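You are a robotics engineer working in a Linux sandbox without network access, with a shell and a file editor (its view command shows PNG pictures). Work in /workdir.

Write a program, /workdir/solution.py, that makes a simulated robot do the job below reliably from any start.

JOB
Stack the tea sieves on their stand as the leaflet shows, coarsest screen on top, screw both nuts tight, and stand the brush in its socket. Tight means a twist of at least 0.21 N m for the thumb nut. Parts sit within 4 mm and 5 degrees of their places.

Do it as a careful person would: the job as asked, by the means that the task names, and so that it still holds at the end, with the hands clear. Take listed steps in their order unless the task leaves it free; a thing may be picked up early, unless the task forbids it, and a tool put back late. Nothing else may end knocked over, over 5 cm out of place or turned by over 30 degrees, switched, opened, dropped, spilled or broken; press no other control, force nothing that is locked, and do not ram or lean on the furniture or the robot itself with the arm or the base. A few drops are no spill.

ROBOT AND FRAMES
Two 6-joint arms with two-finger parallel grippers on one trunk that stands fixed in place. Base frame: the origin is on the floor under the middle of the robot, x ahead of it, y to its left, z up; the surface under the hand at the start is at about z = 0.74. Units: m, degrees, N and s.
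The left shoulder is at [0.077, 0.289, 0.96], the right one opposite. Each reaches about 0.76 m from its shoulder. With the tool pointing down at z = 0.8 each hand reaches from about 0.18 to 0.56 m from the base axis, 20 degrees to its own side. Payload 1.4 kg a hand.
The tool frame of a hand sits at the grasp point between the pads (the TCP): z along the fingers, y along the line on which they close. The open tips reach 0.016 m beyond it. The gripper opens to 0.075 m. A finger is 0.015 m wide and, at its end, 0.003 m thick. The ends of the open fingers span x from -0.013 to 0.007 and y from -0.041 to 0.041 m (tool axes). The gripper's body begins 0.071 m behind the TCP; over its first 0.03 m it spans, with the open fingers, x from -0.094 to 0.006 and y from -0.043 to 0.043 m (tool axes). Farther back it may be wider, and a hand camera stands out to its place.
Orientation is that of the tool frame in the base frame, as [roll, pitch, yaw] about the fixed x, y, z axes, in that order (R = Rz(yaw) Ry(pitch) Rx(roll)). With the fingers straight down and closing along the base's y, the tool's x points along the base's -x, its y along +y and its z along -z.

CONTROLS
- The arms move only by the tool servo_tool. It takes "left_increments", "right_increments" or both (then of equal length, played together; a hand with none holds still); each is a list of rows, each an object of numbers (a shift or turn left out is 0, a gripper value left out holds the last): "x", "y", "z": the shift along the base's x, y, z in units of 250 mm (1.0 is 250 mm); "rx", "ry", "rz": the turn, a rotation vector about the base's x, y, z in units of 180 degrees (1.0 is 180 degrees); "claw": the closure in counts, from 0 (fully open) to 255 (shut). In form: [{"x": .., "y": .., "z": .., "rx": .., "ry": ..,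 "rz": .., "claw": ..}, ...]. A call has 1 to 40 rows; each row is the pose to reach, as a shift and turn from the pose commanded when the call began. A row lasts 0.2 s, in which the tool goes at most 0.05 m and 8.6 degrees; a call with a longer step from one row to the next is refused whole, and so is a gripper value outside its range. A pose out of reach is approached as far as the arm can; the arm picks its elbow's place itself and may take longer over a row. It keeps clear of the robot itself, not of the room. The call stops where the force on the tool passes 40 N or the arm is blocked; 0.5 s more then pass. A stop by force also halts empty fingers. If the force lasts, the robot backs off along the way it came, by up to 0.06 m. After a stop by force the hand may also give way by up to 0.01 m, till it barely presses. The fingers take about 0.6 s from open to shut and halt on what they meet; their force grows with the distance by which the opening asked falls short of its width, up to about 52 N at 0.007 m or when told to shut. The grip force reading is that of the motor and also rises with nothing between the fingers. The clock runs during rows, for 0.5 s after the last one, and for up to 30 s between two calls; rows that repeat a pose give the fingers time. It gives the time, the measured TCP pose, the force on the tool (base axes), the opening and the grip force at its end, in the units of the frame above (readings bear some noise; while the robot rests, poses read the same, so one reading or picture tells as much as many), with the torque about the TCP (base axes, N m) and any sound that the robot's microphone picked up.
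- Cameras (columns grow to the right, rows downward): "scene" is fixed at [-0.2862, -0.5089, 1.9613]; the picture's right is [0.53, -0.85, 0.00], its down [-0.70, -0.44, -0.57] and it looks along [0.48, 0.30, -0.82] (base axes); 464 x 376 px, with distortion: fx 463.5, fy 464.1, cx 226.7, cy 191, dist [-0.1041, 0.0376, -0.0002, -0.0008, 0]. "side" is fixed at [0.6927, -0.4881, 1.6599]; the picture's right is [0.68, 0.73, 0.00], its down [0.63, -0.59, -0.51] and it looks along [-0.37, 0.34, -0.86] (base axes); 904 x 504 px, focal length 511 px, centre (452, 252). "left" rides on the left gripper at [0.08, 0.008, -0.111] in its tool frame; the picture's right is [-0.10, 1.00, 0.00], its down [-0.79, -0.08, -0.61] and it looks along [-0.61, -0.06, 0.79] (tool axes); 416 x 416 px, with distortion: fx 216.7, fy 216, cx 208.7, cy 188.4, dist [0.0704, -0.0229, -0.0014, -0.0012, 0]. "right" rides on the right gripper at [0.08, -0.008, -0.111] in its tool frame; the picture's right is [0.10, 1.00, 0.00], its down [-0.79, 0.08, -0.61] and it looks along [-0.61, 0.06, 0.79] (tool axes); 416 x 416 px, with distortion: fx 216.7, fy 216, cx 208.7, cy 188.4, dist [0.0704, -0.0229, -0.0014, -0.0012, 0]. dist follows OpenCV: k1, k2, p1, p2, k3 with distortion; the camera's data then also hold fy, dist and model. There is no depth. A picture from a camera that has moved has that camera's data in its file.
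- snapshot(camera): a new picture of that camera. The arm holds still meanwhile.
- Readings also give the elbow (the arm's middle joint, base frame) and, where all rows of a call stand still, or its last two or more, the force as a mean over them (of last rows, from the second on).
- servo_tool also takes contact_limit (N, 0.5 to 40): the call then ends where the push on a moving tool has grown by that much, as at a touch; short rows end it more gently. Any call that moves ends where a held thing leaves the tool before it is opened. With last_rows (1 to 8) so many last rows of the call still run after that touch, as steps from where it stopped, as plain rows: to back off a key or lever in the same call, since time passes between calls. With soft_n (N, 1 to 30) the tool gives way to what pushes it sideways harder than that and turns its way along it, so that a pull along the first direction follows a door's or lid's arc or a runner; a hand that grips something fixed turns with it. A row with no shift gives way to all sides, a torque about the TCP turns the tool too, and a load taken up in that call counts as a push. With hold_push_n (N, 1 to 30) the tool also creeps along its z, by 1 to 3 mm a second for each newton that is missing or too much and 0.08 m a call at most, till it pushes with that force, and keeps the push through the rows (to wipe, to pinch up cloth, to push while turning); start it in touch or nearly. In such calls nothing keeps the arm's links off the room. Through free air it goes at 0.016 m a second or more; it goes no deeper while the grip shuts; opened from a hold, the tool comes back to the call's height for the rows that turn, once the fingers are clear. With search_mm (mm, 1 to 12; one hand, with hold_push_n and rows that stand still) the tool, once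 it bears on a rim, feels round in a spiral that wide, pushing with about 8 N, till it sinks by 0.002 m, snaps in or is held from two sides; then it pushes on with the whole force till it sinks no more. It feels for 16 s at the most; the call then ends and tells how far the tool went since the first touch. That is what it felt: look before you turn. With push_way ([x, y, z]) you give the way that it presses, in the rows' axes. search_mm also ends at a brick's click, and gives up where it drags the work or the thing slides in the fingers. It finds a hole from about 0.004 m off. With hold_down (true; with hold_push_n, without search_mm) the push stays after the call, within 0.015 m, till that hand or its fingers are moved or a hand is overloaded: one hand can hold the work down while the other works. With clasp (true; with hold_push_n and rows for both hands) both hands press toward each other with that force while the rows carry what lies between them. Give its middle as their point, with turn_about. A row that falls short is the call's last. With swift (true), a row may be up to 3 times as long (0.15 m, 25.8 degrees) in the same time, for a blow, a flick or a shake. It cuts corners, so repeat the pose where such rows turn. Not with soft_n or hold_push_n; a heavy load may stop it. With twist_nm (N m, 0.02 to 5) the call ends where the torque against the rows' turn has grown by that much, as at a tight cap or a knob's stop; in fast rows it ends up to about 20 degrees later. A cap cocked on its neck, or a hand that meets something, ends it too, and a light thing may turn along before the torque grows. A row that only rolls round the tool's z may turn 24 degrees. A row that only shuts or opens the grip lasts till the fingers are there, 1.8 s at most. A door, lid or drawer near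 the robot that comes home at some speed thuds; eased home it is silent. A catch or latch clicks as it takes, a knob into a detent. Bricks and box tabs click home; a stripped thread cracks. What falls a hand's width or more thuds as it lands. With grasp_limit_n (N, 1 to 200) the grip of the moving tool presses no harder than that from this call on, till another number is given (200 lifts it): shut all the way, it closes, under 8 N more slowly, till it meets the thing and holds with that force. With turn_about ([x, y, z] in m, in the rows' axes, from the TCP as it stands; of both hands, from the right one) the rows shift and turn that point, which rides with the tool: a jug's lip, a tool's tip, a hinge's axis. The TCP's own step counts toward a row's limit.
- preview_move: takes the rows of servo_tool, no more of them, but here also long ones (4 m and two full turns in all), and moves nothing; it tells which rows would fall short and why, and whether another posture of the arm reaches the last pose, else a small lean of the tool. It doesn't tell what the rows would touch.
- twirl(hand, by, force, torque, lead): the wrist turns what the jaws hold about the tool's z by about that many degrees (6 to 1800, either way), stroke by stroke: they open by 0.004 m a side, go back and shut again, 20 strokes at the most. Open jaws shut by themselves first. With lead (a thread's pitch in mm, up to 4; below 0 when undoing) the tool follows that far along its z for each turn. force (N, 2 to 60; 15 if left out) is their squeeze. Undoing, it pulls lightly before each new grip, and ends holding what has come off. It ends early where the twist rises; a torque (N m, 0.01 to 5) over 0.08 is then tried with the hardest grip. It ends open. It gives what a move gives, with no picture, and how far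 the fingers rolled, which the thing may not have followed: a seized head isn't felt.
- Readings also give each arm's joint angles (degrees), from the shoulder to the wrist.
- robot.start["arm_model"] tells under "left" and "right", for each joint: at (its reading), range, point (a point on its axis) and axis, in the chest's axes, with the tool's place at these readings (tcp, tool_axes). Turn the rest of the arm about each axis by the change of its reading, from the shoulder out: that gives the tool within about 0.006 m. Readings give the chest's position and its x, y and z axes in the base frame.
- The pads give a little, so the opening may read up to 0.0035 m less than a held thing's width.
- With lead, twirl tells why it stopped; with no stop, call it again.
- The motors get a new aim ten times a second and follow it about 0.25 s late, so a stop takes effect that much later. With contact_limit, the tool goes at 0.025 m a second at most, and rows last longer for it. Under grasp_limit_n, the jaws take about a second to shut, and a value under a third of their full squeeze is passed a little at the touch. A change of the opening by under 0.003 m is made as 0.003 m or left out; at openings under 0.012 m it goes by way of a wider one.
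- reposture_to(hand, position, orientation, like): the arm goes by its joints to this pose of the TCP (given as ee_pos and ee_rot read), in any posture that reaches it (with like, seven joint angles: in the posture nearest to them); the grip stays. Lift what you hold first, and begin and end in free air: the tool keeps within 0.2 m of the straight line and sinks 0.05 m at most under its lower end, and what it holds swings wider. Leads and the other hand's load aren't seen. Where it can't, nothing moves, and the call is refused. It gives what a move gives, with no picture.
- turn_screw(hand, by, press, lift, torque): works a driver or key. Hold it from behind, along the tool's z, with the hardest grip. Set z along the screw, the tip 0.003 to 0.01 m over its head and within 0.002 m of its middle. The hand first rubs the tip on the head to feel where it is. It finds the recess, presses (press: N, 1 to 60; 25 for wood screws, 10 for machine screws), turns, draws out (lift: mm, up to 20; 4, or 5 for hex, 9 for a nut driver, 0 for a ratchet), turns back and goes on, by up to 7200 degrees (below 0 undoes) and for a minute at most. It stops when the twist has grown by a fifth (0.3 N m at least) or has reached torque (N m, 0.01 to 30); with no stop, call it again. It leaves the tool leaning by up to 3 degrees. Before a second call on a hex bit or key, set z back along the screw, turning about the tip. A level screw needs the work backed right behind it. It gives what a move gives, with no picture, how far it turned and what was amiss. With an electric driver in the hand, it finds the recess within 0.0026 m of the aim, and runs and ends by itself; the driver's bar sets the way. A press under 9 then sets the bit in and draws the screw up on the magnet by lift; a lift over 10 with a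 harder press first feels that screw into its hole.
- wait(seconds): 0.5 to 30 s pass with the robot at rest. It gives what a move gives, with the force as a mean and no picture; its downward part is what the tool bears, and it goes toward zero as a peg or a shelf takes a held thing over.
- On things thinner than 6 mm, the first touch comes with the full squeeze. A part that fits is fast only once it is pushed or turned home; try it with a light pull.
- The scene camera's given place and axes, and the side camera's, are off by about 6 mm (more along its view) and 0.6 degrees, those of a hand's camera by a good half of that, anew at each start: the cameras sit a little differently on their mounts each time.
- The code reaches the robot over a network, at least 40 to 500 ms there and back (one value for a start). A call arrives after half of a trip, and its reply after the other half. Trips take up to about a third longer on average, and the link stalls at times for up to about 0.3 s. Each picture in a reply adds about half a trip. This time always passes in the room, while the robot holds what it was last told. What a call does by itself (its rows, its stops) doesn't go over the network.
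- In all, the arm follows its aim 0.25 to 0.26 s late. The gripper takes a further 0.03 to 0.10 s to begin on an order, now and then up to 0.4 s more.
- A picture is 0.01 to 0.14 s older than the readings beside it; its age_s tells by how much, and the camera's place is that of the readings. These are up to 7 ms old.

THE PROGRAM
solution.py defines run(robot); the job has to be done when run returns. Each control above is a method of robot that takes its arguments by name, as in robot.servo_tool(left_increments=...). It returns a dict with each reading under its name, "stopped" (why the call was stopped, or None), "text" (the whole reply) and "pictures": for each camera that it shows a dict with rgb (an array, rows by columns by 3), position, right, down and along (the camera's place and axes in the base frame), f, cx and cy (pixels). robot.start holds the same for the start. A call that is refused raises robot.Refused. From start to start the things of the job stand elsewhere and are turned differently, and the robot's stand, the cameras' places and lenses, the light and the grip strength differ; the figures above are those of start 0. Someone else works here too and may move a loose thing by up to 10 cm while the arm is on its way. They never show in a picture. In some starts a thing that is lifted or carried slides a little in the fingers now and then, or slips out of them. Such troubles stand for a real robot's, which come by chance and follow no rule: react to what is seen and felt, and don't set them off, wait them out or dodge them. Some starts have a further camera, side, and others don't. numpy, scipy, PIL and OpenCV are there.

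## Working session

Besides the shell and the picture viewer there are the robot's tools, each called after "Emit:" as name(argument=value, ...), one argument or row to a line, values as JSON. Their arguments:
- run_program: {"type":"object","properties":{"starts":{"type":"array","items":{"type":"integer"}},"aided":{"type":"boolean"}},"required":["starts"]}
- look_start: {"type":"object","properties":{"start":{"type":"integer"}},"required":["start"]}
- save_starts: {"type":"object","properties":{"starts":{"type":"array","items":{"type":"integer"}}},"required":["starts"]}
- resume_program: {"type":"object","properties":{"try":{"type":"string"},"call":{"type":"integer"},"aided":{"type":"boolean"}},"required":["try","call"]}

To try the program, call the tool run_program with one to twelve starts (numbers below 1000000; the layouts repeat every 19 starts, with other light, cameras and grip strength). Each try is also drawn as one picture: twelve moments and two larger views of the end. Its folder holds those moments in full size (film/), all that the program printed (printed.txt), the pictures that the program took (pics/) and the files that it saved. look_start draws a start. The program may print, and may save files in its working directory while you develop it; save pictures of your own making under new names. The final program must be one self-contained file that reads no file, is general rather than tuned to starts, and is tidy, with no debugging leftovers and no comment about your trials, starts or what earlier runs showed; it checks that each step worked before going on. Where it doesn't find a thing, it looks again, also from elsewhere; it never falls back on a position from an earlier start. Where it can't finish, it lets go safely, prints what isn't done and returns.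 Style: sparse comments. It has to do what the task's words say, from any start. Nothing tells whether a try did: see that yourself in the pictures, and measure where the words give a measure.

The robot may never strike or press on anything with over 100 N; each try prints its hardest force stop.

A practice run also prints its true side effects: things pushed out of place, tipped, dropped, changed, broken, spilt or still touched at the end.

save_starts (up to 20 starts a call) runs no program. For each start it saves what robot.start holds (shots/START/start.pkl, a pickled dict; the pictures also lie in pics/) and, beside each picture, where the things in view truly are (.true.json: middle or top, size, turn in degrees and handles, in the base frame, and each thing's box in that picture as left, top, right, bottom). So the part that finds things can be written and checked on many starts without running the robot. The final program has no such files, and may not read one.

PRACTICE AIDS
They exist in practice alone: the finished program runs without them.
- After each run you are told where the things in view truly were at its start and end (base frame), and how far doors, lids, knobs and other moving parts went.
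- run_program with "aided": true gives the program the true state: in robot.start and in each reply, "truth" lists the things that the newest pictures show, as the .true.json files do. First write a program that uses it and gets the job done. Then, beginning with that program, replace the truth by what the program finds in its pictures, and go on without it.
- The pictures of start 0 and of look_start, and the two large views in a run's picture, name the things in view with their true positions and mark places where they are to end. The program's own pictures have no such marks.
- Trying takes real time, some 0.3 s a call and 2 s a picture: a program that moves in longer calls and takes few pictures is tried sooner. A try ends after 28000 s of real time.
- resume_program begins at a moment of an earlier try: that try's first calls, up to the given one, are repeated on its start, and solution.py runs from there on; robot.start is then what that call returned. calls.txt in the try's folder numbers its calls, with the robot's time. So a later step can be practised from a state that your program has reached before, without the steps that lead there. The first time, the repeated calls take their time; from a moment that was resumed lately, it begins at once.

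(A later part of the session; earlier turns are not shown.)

View /workdir/tmp/leaf.png

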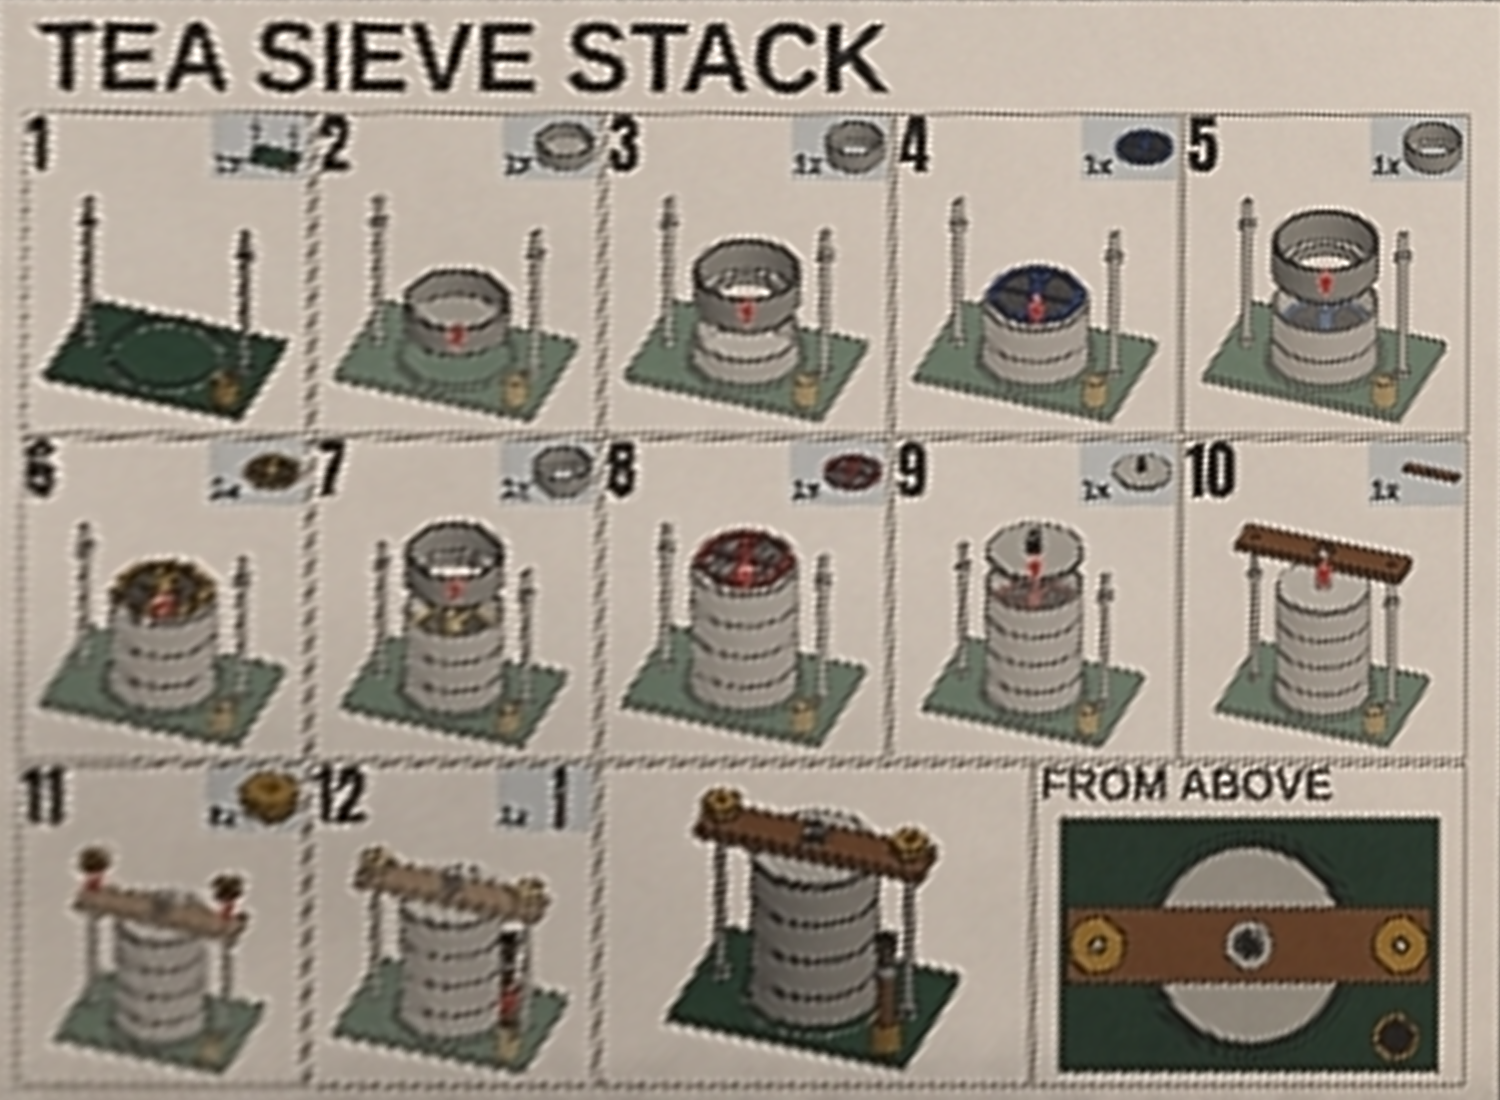

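View /workdir/tmp/parts.png

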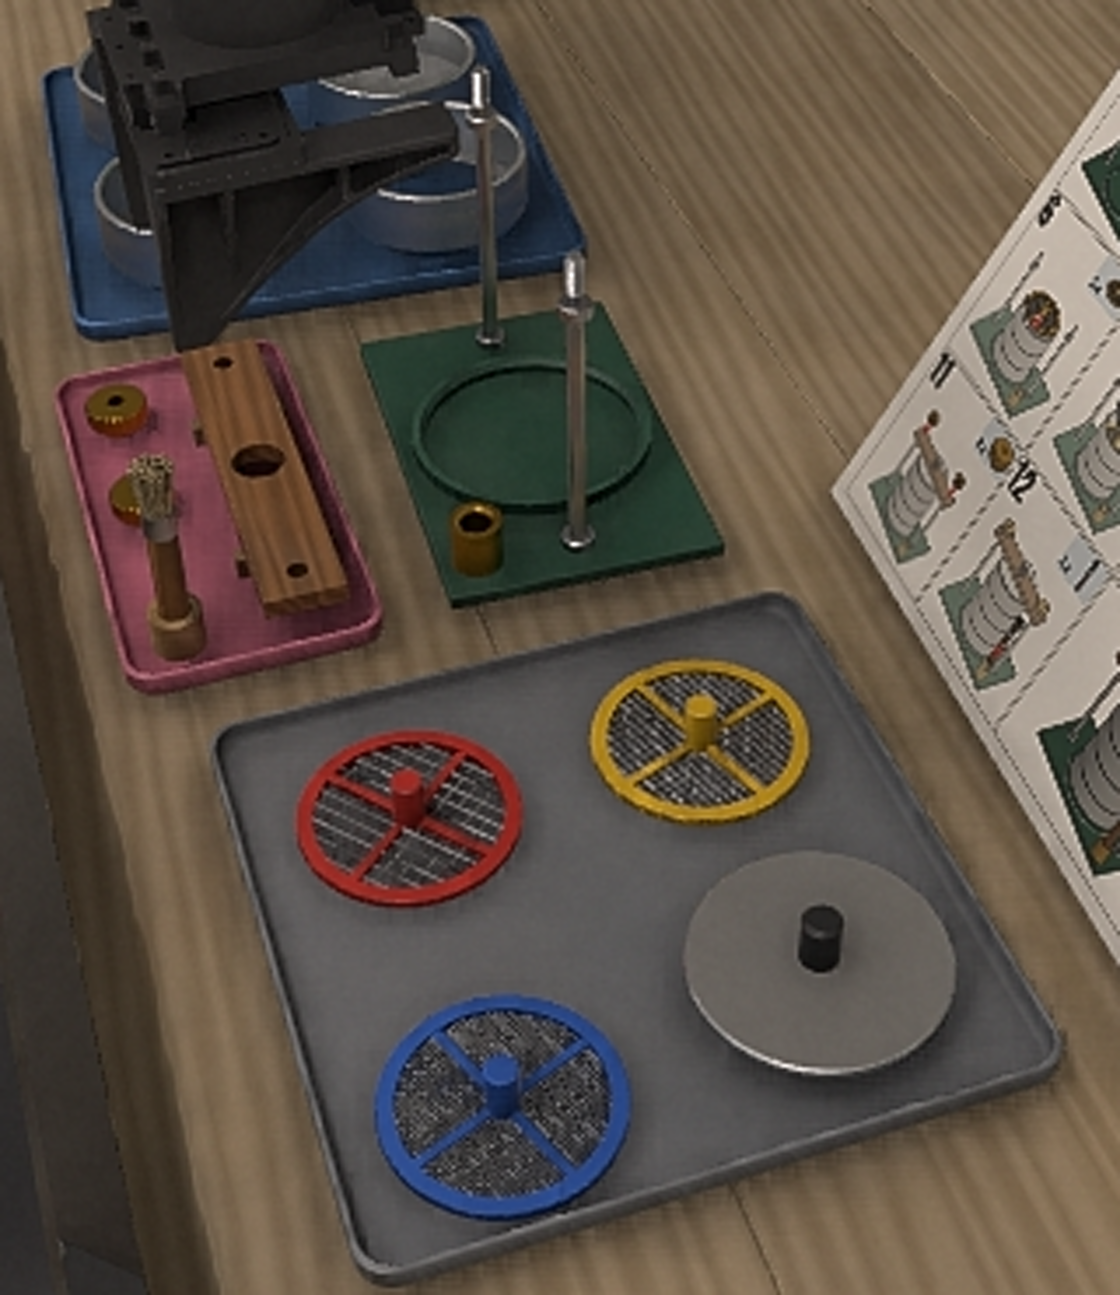

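```bash
mkdir -p /workdir/src /workdir/dev; cd /workdir
cat > dev/explore_base.py <<'EOF'
import pickle, time
import numpy as np, cv2
from scipy.spatial.transform import Rotation as Rot

def pose_of(r, h):
    T = np.eye(4); T[:3,:3] = Rot.from_euler('xyz', r[h+'_ee_rot'], degrees=True).as_matrix(); T[:3,3] = r[h+'_ee_pos']; return T
def tool(p, az=0, tilt=0, lean=0):
    R = Rot.from_euler('z', az, degrees=True)*Rot.from_euler('x', lean, degrees=True)*Rot.from_euler('y', -tilt, degrees=True)
    T = np.eye(4); T[:3,:3] = R.as_matrix() @ np.diag([-1.,1,-1]); T[:3,3] = p; return T
LOG = []
class X:
    def __init__(s, robot):
        s.robot = robot; s.last = robot.start
        s.cmd = {h: pose_of(robot.start, h) for h in ('left','right')}
        LOG.append(('start', {}, robot.start, None))
    def call(s, name, **kw):
        r = getattr(s.robot, name)(**kw)
        if 'left_ee_pos' in r: s.last = r
        LOG.append((name, kw, r, {h: c.copy() for h, c in s.cmd.items()}))
        return r
    def move(s, h, T, step=0.035, astep=7, claw=None, hold=0, **kw):
        A = s.cmd[h]; d = T[:3,3]-A[:3,3]; rv = Rot.from_matrix(T[:3,:3]@A[:3,:3].T).as_rotvec(degrees=True)
        n = int(max(1, np.ceil(np.linalg.norm(d)/step), np.ceil(np.linalg.norm(rv)/astep)))
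        rows = []
        for k in list(range(1, n+1))+[n]*hold:
            u = k/n; row = dict(zip(('x','y','z','rx','ry','rz'), map(float, np.r_[d*u/0.25, rv*u/180])))
            if claw is not None: row['claw'] = claw
            rows.append(row)
        s.cmd[h] = T.copy()
        r = s.call('servo_tool', **{h+'_increments': rows}, **kw)
        P = pose_of(r, h)
        print(h, 't', r['t'], 'err mm', np.round((P[:3,3]-T[:3,3])*1e3,1), 'deg', np.round(Rot.from_matrix(P[:3,:3]@T[:3,:3].T).as_rotvec(degrees=True),1), 'F', r[h+'_ft_force'], 'q', r[h+'_joint angles'], 'w', r[h+'_grip_width'], r['stopped'], list(r['pictures']))
        return r
    def snap(s, c): return s.call('snapshot', camera=c)
def save():
    pickle.dump(LOG, open('log.pkl','wb'))
EOF
cat > dev/e1.py <<'EOF'
def run(robot):
    x = X(robot)
    try:
        r = x.move('right', tool([0.30,-0.25,0.98]))
        print(r['text'])
        r = x.snap('right'); print(r['text']); print(r.keys())
        for p, az, tilt in [((0.45,0.10,0.99),0,0),((0.46,0.13,0.95),-20,20),((0.47,0.083,0.94),0,35),((0.44,0.14,0.97),-70,10),((0.36,0.12,0.90),0,0),((0.33,0.14,0.82),0,0),
                            ((0.40,0.31,0.90),0,0),((0.37,0.31,0.82),0,0),((0.39,0.31,0.81),0,30),((0.5,0.40,0.83),10,20),((0.52,0.43,0.80),10,30),((0.40,0.37,0.95),0,0)]:
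            x.move('left', tool(p, az, tilt)); x.snap('left')
        for c in (64,128,192,255,0):
            x.move('left', x.cmd['left'], claw=c); x.snap('left')
        for p, az, tilt in [((0.42,-0.19,0.92),0,0),((0.37,-0.127,0.81),0,0),((0.49,-0.127,0.81),20,25),((0.49,-0.25,0.81),0,25),((0.37,-0.268,0.81),0,0),((0.36,-0.268,0.80),0,35),((0.3,-0.05,0.93),20,0),((0.30,0.05,0.90),40,10),((0.43,0.02,0.96),40,20)]:
            x.move('right', tool(p, az, tilt)); x.snap('right')
        x.snap('side'); x.snap('scene')
        for c in (64,128,192,255,0):
            x.move('right', x.cmd['right'], claw=c); x.snap('right')
        print(x.call('preview_move', right_increments=[{'x':0.8}])['text'])
    finally:
        save()
EOF
cat dev/explore_base.py dev/e1.py > solution.py
```

```text
(no output)
```

Emit:
run_program(
  starts=[1],
  aided=true,
)

```text
start 1: the program ran to its end; ended at 50 s after 67 calls; force stops 0; side effects: none; picture: runs/002_start1/film.png
truly, at the start (base frame, m): sieve stand middle [0.442, 0.083, 0.825], turned -93.0 degrees; catch pan middle [0.464, 0.429, 0.759], turned 86.0 degrees; sieve ring middle [0.333, 0.439, 0.765], turned 86.0 degrees; fine screen middle [0.318, -0.268, 0.756], turned 22.0 degrees; sieve ring middle [0.323, 0.307, 0.765], turned 86.0 degrees; medium screen middle [0.448, -0.127, 0.756], turned 110.0 degrees; sieve ring middle [0.454, 0.297, 0.765], turned 86.0 degrees; coarse screen middle [0.322, -0.127, 0.756], turned 130.0 degrees; sieve lid middle [0.447, -0.252, 0.761], turned 90.0 degrees; clamp bar middle [0.31, 0.09, 0.761], turned -90.0 degrees; screen brush middle [0.254, 0.005, 0.794], turned 90.0 degrees; thumb nut middle [0.255, 0.165, 0.752], turned 90.0 degrees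; thumb nut middle [0.255, 0.095, 0.752], turned 90.0 degrees; clamp tray middle [0.285, 0.09, 0.752], turned -90.0 degrees; ring tray middle [0.393, 0.368, 0.746], turned -94.0 degrees; screen tray middle [0.385, -0.19, 0.746], turned -90.0 degrees
truly, at the end (base frame, m): sieve stand middle [0.442, 0.083, 0.825], turned -93.0 degrees; catch pan middle [0.464, 0.429, 0.759], turned 86.0 degrees; sieve ring middle [0.333, 0.439, 0.765], turned 86.0 degrees; fine screen middle [0.318, -0.268, 0.756], turned 22.0 degrees; sieve ring middle [0.323, 0.307, 0.765], turned 86.0 degrees; medium screen middle [0.448, -0.127, 0.756], turned 110.0 degrees; sieve ring middle [0.454, 0.297, 0.765], turned 86.0 degrees; coarse screen middle [0.322, -0.127, 0.756], turned 130.0 degrees; sieve lid middle [0.447, -0.252, 0.761], turned 90.0 degrees; clamp bar middle [0.31, 0.09, 0.761], turned -90.0 degrees; screen brush middle [0.254, 0.005, 0.794], turned 90.0 degrees; thumb nut middle [0.255, 0.165, 0.752], turned 90.0 degrees; thumb nut middle [0.255, 0.095, 0.752], turned 90.0 degrees; ring tray middle [0.393, 0.368, 0.746], turned -94.0 degrees; clamp tray middle [0.285, 0.09, 0.752], turned -90.0 degrees; screen tray middle [0.385, -0.19, 0.746], turned -90.0 degrees
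6.2 err mm [-51.9  51.3   2.6] deg [-0.5 -0.1  0.2] F [-0.4, -0.2, -1.1] q [-20.3, 18.1, 0.0, 89.7, 72.3, 89.5, -20.2] w 0.019 None []
left t 27.2 err mm [-52.   51.5   2.7] deg [-0.5 -0.1  0.2] F [-1.1, -0.4, -1.0] q [-20.4, 18.1, 0.0, 89.6, 72.3, 89.5, -20.1] w 0.0 None []
left t 28.5 err mm [-51.5  51.5   3. ] deg [-0.5 -0.2  0.1] F [-1.1, -0.2, -1.9] q [-20.3, 18.1, 0.0, 89.6, 72.3, 89.5, -20.3] w 0.075 None []
right t 30.1 err mm [-0.6 -2.8  0.3] deg [-0.1 -0.2 -0. ] F [-10.7, -4.0, -2.0] q [14.9, 33.4, 0.0, 74.8, 71.7, 90.2, 14.9] w 0.075 None []
right t 31.6 err mm [ 1.8 -0.4  3.1] deg [ 0.1 -0.4  0. ] F [-3.0, -2.9, 1.3] q [25.9, 35.4, 0.0, 97.3, 47.0, 90.1, 25.9] w 0.075 None []
right t 33.4 err mm [-0.3  0.2  1.4] deg [-0.2  0.  -0.3] F [-5.2, -0.4, -1.5] q [22.1, 37.5, 0.0, 95.0, 22.6, 91.2, 2.1] w 0.075 None []
right t 34.9 err mm [ 0.3  1.6 -3. ] deg [0.2 0.4 0.4] F [3.8, 0.6, -0.9] q [7.2, 32.7, 0.0, 104.2, 18.6, 92.6, 6.3] w 0.075 None []
right t 36.3 err mm [ 2.2 -0.1 -1. ] deg [-0.4 -0.3 -0. ] F [2.9, 1.1, -0.8] q [5.3, 28.9, 0.0, 109.0, 41.8, 90.4, 5.3] w 0.075 None []
right t 38.2 err mm [ 0.1 -0.1 -0.8] deg [0.2 0.1 0. ] F [6.0, 0.2, -2.7] q [7.4, 6.1, 0.0, 150.3, -11.1, 94.1, 6.2] w 0.075 None []
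right t 40.4 err mm [-0.6 -2.4  1.1] deg [-0.2 -0.5  0.1] F [-4.2, -5.3, -2.0] q [43.3, 25.3, 0.0, 84.6, 69.9, 90.5, 23.2] w 0.075 None []
right t 42.0 err mm [ 0.1 -2.   1.9] deg [ 0.2  0.2 -0.4] F [5.7, 7.7, 1.2] q [54.7, 35.5, 0.0, 74.8, 60.0, 92.3, 15.0] w 0.075 None []
right t 43.6 err mm [-0.3 -0.4  1.2] deg [ 0.1 -0.2 -0.3] F [8.2, 6.3, 3.9] q [40.9, 42.8, 0.0, 49.9, 67.1, 90.4, 1.1] w 0.075 None []
right t 44.9 err mm [-0.4 -0.8  0.3] deg [-0.1 -0.2 -0.1] F [1.3, 2.2, 0.2] q [40.9, 42.8, 0.0, 50.1, 67.0, 90.5, 0.8] w 0.056 None []
right t 45.9 err mm [-0.3 -0.6  1.1] deg [-0.2 -0.3 -0.1] F [-1.9, -2.3, -0.9] q [41.0, 42.9, 0.0, 49.8, 67.2, 90.6, 0.9] w 0.037 None []
right t 47.0 err mm [-0.4 -0.4  0.7] deg [-0.2 -0.3 -0. ] F [1.6, 0.4, 1.4] q [41.0, 42.9, 0.0, 49.9, 67.1, 90.6, 0.9] w 0.019 None []
right t 48.4 err mm [-0.5 -0.4  0.7] deg [-0.2 -0.3 -0. ] F [0.5, -0.8, -0.7] q [41.0, 42.9, 0.0, 49.9, 67.1, 90.6, 0.9] w 0.0 None []
right t 49.6 err mm [-0.3 -0.9 -0.5] deg [-0.2 -0.2  0.1] F [1.7, 1.6, 1.7] q [40.9, 42.9, 0.0, 50.2, 67.0, 90.6, 0.7] w 0.075 None []
right hand would fall short: row 1 (row 1: the arm can't take that pose from this posture; short by 0.163 m and 0.0 degrees; no clear posture reaches the last pose from here)
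```

```bash
cd /workdir; ls runs runs/002_start1 runs/002_start1/pics | head -40; head -75 runs/002_start1/printed.txt | cut -c1-260
```

```text
runs:
002_start1

runs/002_start1:
calls.txt
film
film.png
log.pkl
pics
printed.txt
solution.py

runs/002_start1/pics:
000_left.json
000_left.png
000_right.json
000_right.png
000_scene.json
000_scene.png
000_side.json
000_side.png
002_right.json
002_right.png
004_left.json
004_left.png
007_left.json
007_left.png
009_left.json
009_left.png
011_left.json
011_left.png
014_left.json
014_left.png
016_left.json
016_left.png
018_left.json
018_left.png
020_left.json
020_left.png
023_left.json
right t 1.8 err mm [ 1.7 -0.2 -0.4] deg [-0.3  0.3 -0.1] F [2.3, 2.0, 1.3] q [10.0, 4.2, 0.0, 100.4, 75.7, 90.2, 10.2] w 0.075 None []
t: 1.8
left_ee_pos: [0.3219, 0.2332, 1.0076]
left_ee_rot: [179.8, 0.8, -179.9]
left_ft_force: [0.3, 0.3, -0.2]
left_wrist_torque: [0.01, 0.03, -0.04]
left_grip_width: 0.075
left_grasp_force: 0.1
left_joint angles: [12.5, 8.5, 0.0, 89.0, 81.7, 90.3, 12.6]
left_elbow: [0.118, 0.2869, 1.2209]
right_ee_pos: [0.3017, -0.2502, 0.9796]
right_ee_rot: [-179.7, -0.3, 179.9]
right_ft_force: [2.3, 2.0, 1.3]
right_wrist_torque: [-0.05, 0.05, -0.06]
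right_grip_width: 0.075
right_grasp_force: 0.1
right_joint angles: [10.0, 4.2, 0.0, 100.4, 75.7, 90.2, 10.2]
right_elbow: [0.099, -0.2928, 1.2229]
right joints allow a turn about the tool's z of: [110.0, -130.0]
chest position: [0.0, 0.0001, 0.96]
chest axes: [[1.0, 0.0, 0.0], [0.0, 1.0, 0.0], [0.0, 0.0, 1.0]]
taken
dict_keys(['stopped', 'text', 'taken', 'truth', 'pictures'])
left t 3.2 err mm [-36.   47.7   4. ] deg [-1.5 -4.3  0.1] F [-11.6, 5.0, -7.6] q [21.0, 32.1, 0.0, 59.5, 83.9, 90.2, 21.2] w 0.075 None []
left t 5.0 err mm [-50.4  51.7   4.9] deg [-0.  -0.4  0.2] F [7.1, -1.8, 2.2] q [18.7, 12.1, 0.0, 96.8, 50.7, 89.7, -1.0] w 0.075 None []
left t 6.5 err mm [-49.8  52.4   5.8] deg [-0.3 -0.3 -0.1] F [1.5, 0.3, 0.9] q [28.6, 7.7, 0.0, 107.9, 32.3, 105.8, 24.1] w 0.075 None []
left t 9.3 err mm [-51.4  52.1   4.8] deg [-0.6 -0.3  0.2] F [-4.4, 0.8, -2.1] q [19.8, 15.9, 0.0, 86.5, 70.6, 81.9, -49.5] w 0.075 None []
left t 12.3 err mm [-50.9  52.4   4.1] deg [-0.  -0.2 -0.1] F [-2.1, 2.5, -1.0] q [23.6, 12.6, 0.0, 108.0, 59.2, 90.1, 23.5] w 0.075 None []
left t 13.5 err mm [-49.5  48.    7.5] deg [-0.4 -1.1  0.1] F [0.6, 0.6, 1.8] q [22.9, 12.8, 0.0, 127.1, 38.9, 90.0, 23.0] w 0.075 None []
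left t 15.4 err mm [-52.   53.    5.2] deg [ 0.4 -0.8  0.1] F [-7.5, -2.6, -2.1] q [-10.6, 15.7, 0.0, 103.7, 59.8, 90.2, -10.5] w 0.075 None []
left t 16.8 err mm [-49.1  52.9   7.3] deg [ 0.5 -1.   0.1] F [3.2, -1.2, 1.3] q [-11.5, 17.5, 0.0, 120.9, 40.5, 90.3, -11.5] w 0.075 None []
left t 18.5 err mm [-50.5  51.2   5. ] deg [ 0.  -0.2  0. ] F [6.3, -0.6, -1.9] q [-14.7, 1.5, 0.0, 147.3, 1.8, 82.7, -12.7] w 0.075 None []
left t 20.1 err mm [-50.3  49.7   6.4] deg [ 0.1 -0.9 -0.4] F [-8.0, -3.4, 0.4] q [-21.6, 29.2, 0.0, 101.4, 29.0, 85.6, -11.3] w 0.075 None []
left t 21.2 err mm [-48.7  52.1   8.4] deg [ 0.3 -1.   0.3] F [-0.6, -1.6, 3.0] q [-25.5, 32.1, 0.0, 107.0, 10.7, 82.3, -13.2] w 0.075 None []
left t 23.0 err mm [-52.   51.1   2.6] deg [-0.5 -0.1  0.6] F [1.9, 1.6, -0.3] q [-20.3, 18.1, 0.0, 89.7, 72.2, 89.5, -19.8] w 0.075 None []
left t 24.1 err mm [-52.2  51.4   2.4] deg [-0.5 -0.1  0.4] F [0.2, 0.5, -1.1] q [-20.4, 18.1, 0.0, 89.7, 72.3, 89.5, -20.0] w 0.056 None []
left t 25.1 err mm [-51.9  51.    2.6] deg [-0.5 -0.1  0.3] F [-0.8, 1.0, -1.3] q [-20.3, 18.1, 0.0, 89.7, 72.3, 89.5, -20.0] w 0.037 None []
left t 26.2 err mm [-51.9  51.3   2.6] deg [-0.5 -0.1  0.2] F [-0.4, -0.2, -1.1] q [-20.3, 18.1, 0.0, 89.7, 72.3, 89.5, -20.2] w 0.019 None []
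left t 27.2 err mm [-52.   51.5   2.7] deg [-0.5 -0.1  0.2] F [-1.1, -0.4, -1.0] q [-20.4, 18.1, 0.0, 89.6, 72.3, 89.5, -20.1] w 0.0 None []
left t 28.5 err mm [-51.5  51.5   3. ] deg [-0.5 -0.2  0.1] F [-1.1, -0.2, -1.9] q [-20.3, 18.1, 0.0, 89.6, 72.3, 89.5, -20.3] w 0.075 None []
right t 30.1 err mm [-0.6 -2.8  0.3] deg [-0.1 -0.2 -0. ] F [-10.7, -4.0, -2.0] q [14.9, 33.4, 0.0, 74.8, 71.7, 90.2, 14.9] w 0.075 None []
right t 31.6 err mm [ 1.8 -0.4  3.1] deg [ 0.1 -0.4  0. ] F [-3.0, -2.9, 1.3] q [25.9, 35.4, 0.0, 97.3, 47.0, 90.1, 25.9] w 0.075 None []
right t 33.4 err mm [-0.3  0.2  1.4] deg [-0.2  0.  -0.3] F [-5.2, -0.4, -1.5] q [22.1, 37.5, 0.0, 95.0, 22.6, 91.2, 2.1] w 0.075 None []
right t 34.9 err mm [ 0.3  1.6 -3. ] deg [0.2 0.4 0.4] F [3.8, 0.6, -0.9] q [7.2, 32.7, 0.0, 104.2, 18.6, 92.6, 6.3] w 0.075 None []
right t 36.3 err mm [ 2.2 -0.1 -1. ] deg [-0.4 -0.3 -0. ] F [2.9, 1.1, -0.8] q [5.3, 28.9, 0.0, 109.0, 41.8, 90.4, 5.3] w 0.075 None []
right t 38.2 err mm [ 0.1 -0.1 -0.8] deg [0.2 0.1 0. ] F [6.0, 0.2, -2.7] q [7.4, 6.1, 0.0, 150.3, -11.1, 94.1, 6.2] w 0.075 None []
right t 40.4 err mm [-0.6 -2.4  1.1] deg [-0.2 -0.5  0.1] F [-4.2, -5.3, -2.0] q [43.3, 25.3, 0.0, 84.6, 69.9, 90.5, 23.2] w 0.075 None []
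right t 42.0 err mm [ 0.1 -2.   1.9] deg [ 0.2  0.2 -0.4] F [5.7, 7.7, 1.2] q [54.7, 35.5, 0.0, 74.8, 60.0, 92.3, 15.0] w 0.075 None []
right t 43.6 err mm [-0.3 -0.4  1.2] deg [ 0.1 -0.2 -0.3] F [8.2, 6.3, 3.9] q [40.9, 42.8, 0.0, 49.9, 67.1, 90.4, 1.1] w 0.075 None []
right t 44.9 err mm [-0.4 -0.8  0.3] deg [-0.1 -0.2 -0.1] F [1.3, 2.2, 0.2] q [40.9, 42.8, 0.0, 50.1, 67.0, 90.5, 0.8] w 0.056 None []
right t 45.9 err mm [-0.3 -0.6  1.1] deg [-0.2 -0.3 -0.1] F [-1.9, -2.3, -0.9] q [41.0, 42.9, 0.0, 49.8, 67.2, 90.6, 0.9] w 0.037 None []
right t 47.0 err mm [-0.4 -0.4  0.7] deg [-0.2 -0.3 -0. ] F [1.6, 0.4, 1.4] q [41.0, 42.9, 0.0, 49.9, 67.1, 90.6, 0.9] w 0.019 None []
right t 48.4 err mm [-0.5 -0.4  0.7] deg [-0.2 -0.3 -0. ] F [0.5, -0.8, -0.7] q [41.0, 42.9, 0.0, 49.9, 67.1, 90.6, 0.9] w 0.0 None []
right t 49.6 err mm [-0.3 -0.9 -0.5] deg [-0.2 -0.2  0.1] F [1.7, 1.6, 1.7] q [40.9, 42.9, 0.0, 50.2, 67.0, 90.6, 0.7] w 0.075 None []
right hand would fall short: row 1 (row 1: the arm can't take that pose from this posture; short by 0.163 m and 0.0 degrees; no clear posture reaches the last pose from here)
```

```bash
cd /workdir; cat > dev/mont.py <<'EOF'
import sys, pickle, numpy as np, cv2
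def montage(ims, cols=4, scale=1.0, labels=None):
    ims=[cv2.resize(i,None,fx=scale,fy=scale,interpolation=cv2.INTER_CUBIC) if scale!=1 else i.copy() for i in ims]
    h=max(i.shape[0] for i in ims); w=max(i.shape[1] for i in ims)
    rows=(len(ims)+cols-1)//cols
    W=np.zeros((rows*h,cols*w,3),np.uint8)
    for k,i in enumerate(ims):
        i=np.ascontiguousarray(i)
        if labels is not None: cv2.putText(i,str(labels[k]),(4,i.shape[0]-8),cv2.FONT_HERSHEY_SIMPLEX,0.5,(255,255,0),1)
        W[k//cols*h:k//cols*h+i.shape[0],k%cols*w:k%cols*w+i.shape[1]]=i
    return W
def write(path, rgb): cv2.imwrite(path, rgb[...,::-1])
EOF
python3 -c "
import pickle,sys
sys.path.insert(0,'dev')
from mont import *
L=pickle.load(open('runs/002_start1/log.pkl','rb'))
print(L[3][2]['text'][-700:]); print(L[3][2].keys())
print(open('runs/002_start1/calls.txt').read()[:900])
P=[(i,e[2]['pictures'][e[1]['camera']]) for i,e in enumerate(L) if e[0]=='snapshot' and e[1]['camera'] in('left','right')]
write('tmp/a.png',montage([p['rgb'] for i,p in P[1:13]],4,1,[i for i,p in P[1:13]]))
write('tmp/b.png',montage([p['rgb'] for i,p in P[18:30]],4,1,[i for i,p in P[18:30]]))
"
```

```text
joint angles: [21.0, 32.1, 0.0, 59.5, 83.9, 90.2, 21.2]
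left_elbow: [0.2101, 0.2429, 1.1839]
left hand out of reach, approached as far as the arm can: row 4 (row 4: joint 4 at its end (1 is at the shoulder); short by 0.011 m and 0.0 degrees)
right_ee_pos: [0.3015, -0.2504, 0.9799]
right_ee_rot: [-179.7, -0.3, 179.8]
right_ft_force: [2.4, 1.2, 0.5]
right_wrist_torque: [-0.01, 0.02, 0.01]
right_grip_width: 0.075
right_grasp_force: 0.0
right_joint angles: [10.0, 4.1, 0.0, 100.4, 75.7, 90.3, 10.2]
right_elbow: [0.0978, -0.293, 1.2231]
left joints allow a turn about the tool's z of: [140.0, -100.0]
chest position: [0.0, 0.0001, 0.96]
chest axes: [[1.0, 0.0, 0.0], [0.0, 1.0, 0.0], [0.0, 0.0, 1.0]]
dict_keys(['stopped', 'text', 't', 'left_ee_pos', 'left_ee_rot', 'left_ft_force', 'left_wrist_torque', 'left_grip_width', 'left_grasp_force', 'left_joint angles', 'left_elbow', 'left hand out of reach, approached as far as the arm can', 'right_ee_pos', 'right_ee_rot', 'right_ft_force', 'right_wrist_torque', 'right_grip_width', 'right_grasp_force', 'right_joint angles', 'right_elbow', "left joints allow a turn about the tool's z of", 'chest position', 'chest axes', 'truth', 'pictures'])
1 1.8 s servo_tool
2 1.8 s snapshot
3 3.2 s servo_tool
4 3.4 s snapshot
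5 5.0 s servo_tool
6 5.1 s snapshot
7 6.5 s servo_tool
8 6.5 s snapshot
9 9.3 s servo_tool
10 9.3 s snapshot
11 12.3 s servo_tool
12 12.3 s snapshot
13 13.5 s servo_tool
14 13.6 s snapshot
15 15.4 s servo_tool
16 15.4 s snapshot
17 16.8 s servo_tool
18 16.9 s snapshot
19 18.5 s servo_tool
20 18.5 s snapshot
21 20.1 s servo_tool
22 20.2 s snapshot
23 21.2 s servo_tool
24 21.2 s snapshot
25 23.0 s servo_tool
26 23.1 s snapshot
27 24.1 s servo_tool
28 24.2 s snapshot
29 25.1 s servo_tool
30 25.2 s snapshot
31 26.2 s servo_tool
32 26.2 s snapshot
33 27.2 s servo_tool
34 27.3 s snapshot
35 28.5 s servo_tool
36 28.5 s snapshot
37 30.1 s servo_tool
38 30.2 s snapshot
39 31.6 s servo_tool
40 31.7 s snapshot
41 33.4 s servo_tool
42 33.5 s snapshot
43 34.9 s servo_tool
44 34.9 s snapshot
45 36.3 s servo_tool
46 36.4 s snapshot
```

View /workdir/tmp/a.png

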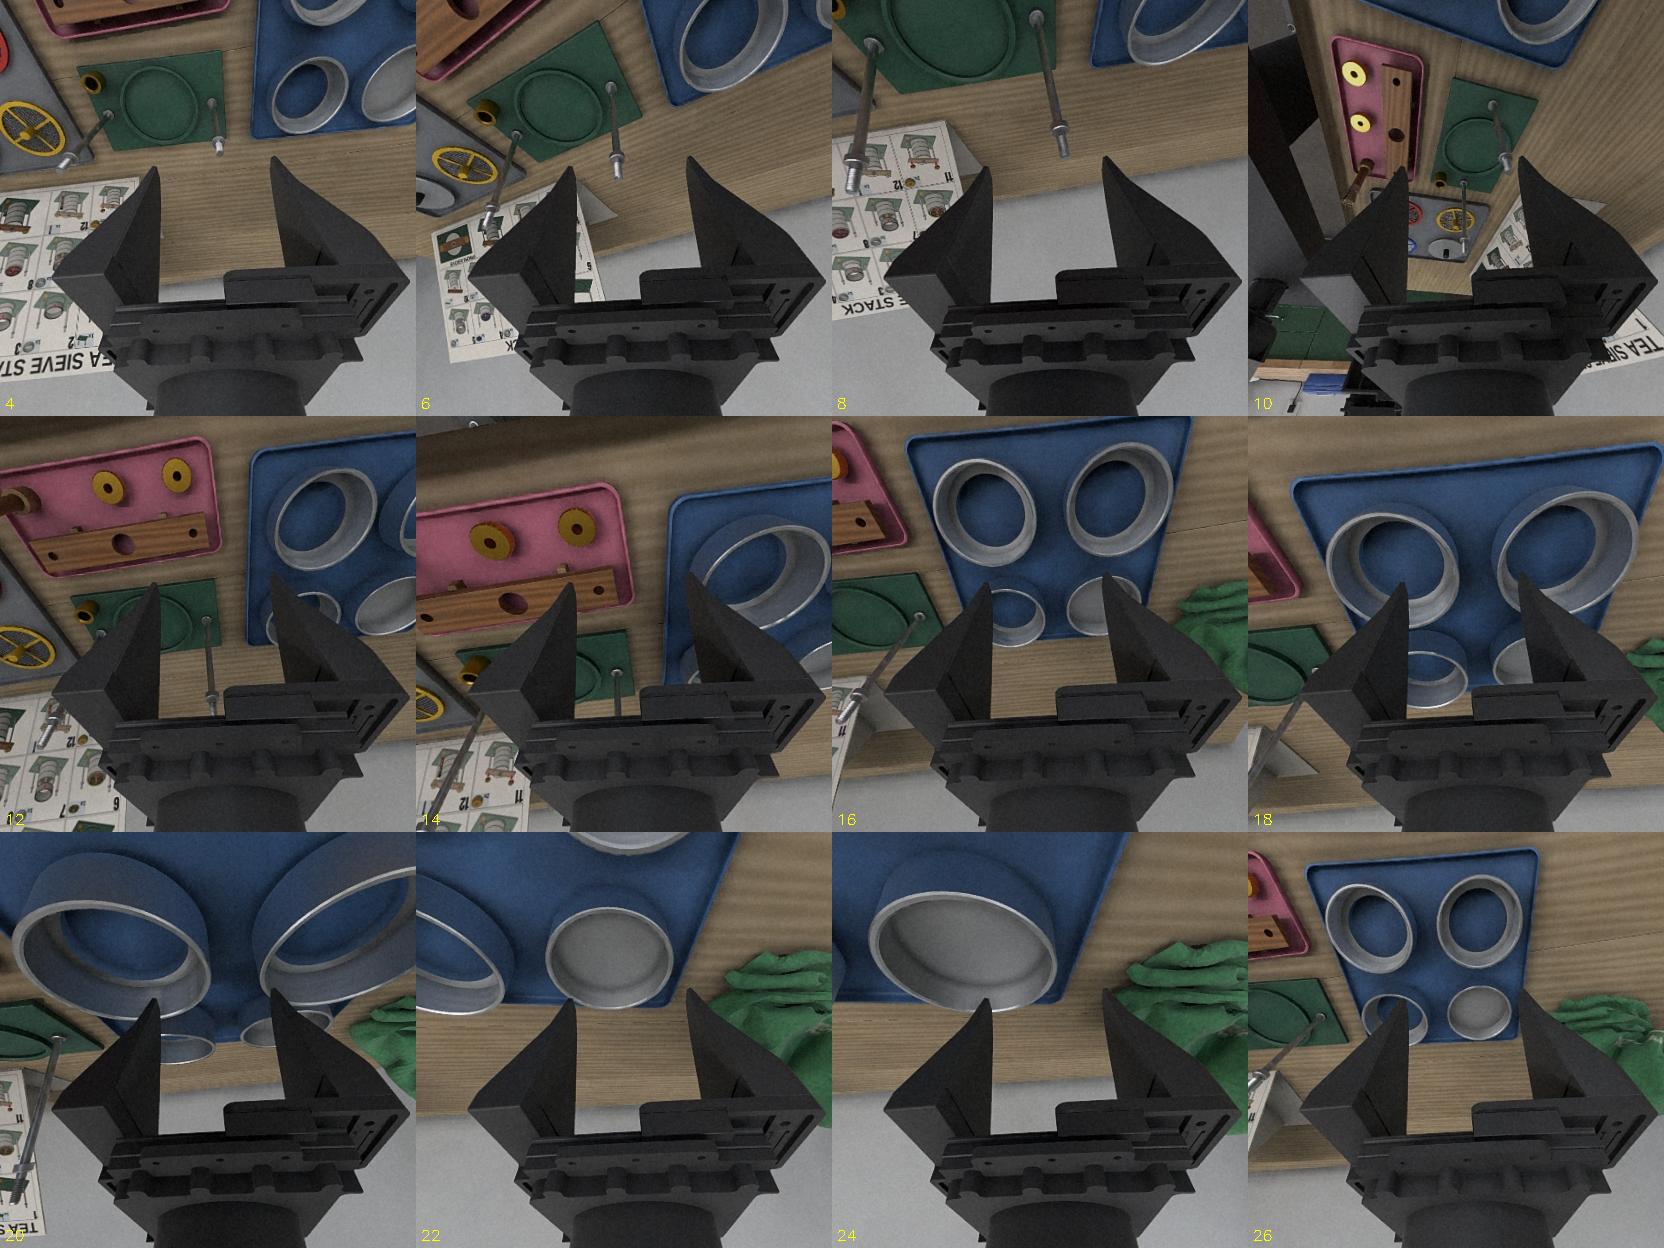

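View /workdir/tmp/b.png

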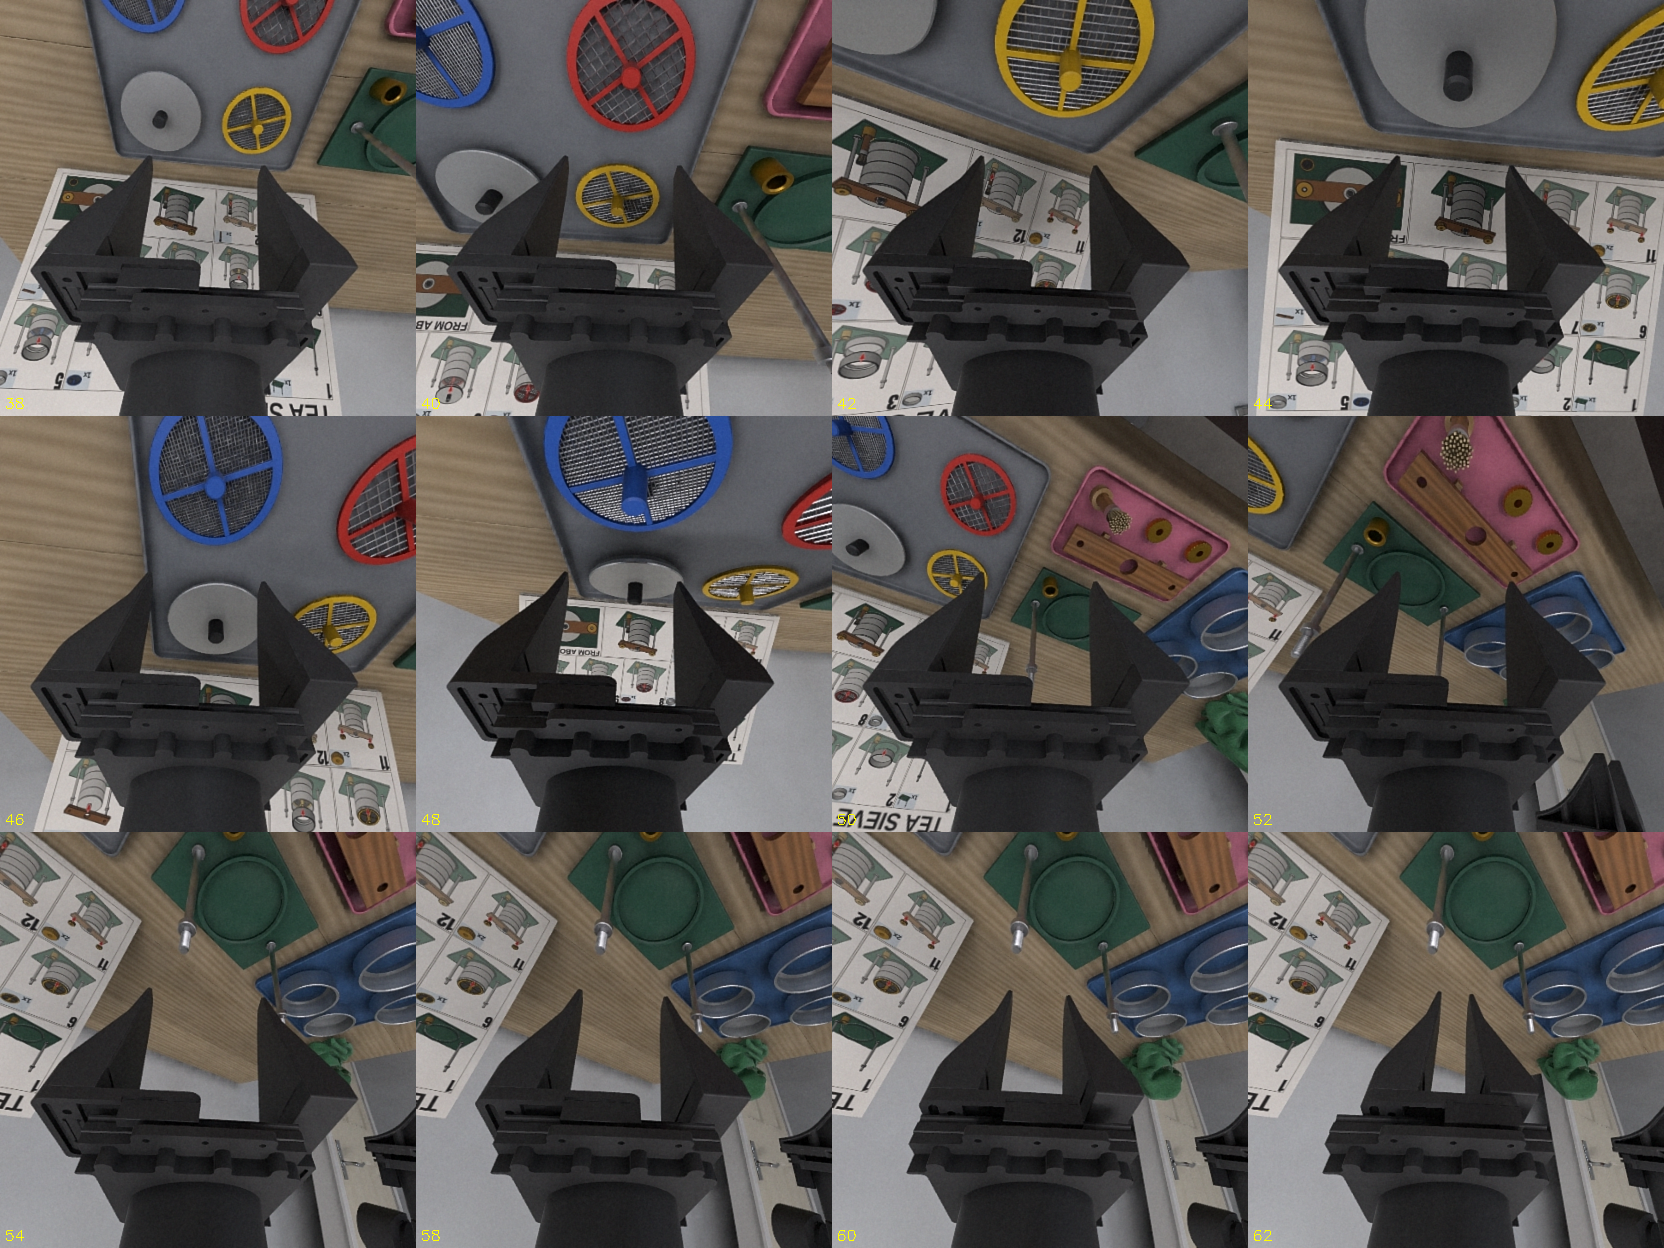

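```bash
cd /workdir; python3 -c "
import pickle,sys
sys.path.insert(0,'dev')
from mont import *
L=pickle.load(open('runs/002_start1/log.pkl','rb'))
def g(i): return L[i][2]['pictures'][L[i][1]['camera']]['rgb']
def c(i,x,y,w,h,s): return np.clip(cv2.resize(g(i)[y:y+h,x:x+w],None,fx=s,fy=s,interpolation=cv2.INTER_CUBIC)*1.35,0,255).astype(np.uint8)
write('tmp/a.png',montage([c(20,0,0,220,200,2.5),c(24,20,0,220,200,2.5),c(18,60,60,176,160,3.125),c(8,0,0,275,200,2),c(54,130,0,154,140,3.57),c(14,0,60,220,200,2.5),c(52,130,0,220,200,2.5),c(50,210,30,176,160,3.125),c(40,280,120,132,120,4.16)],3))
"
```

```text
(no output)
```

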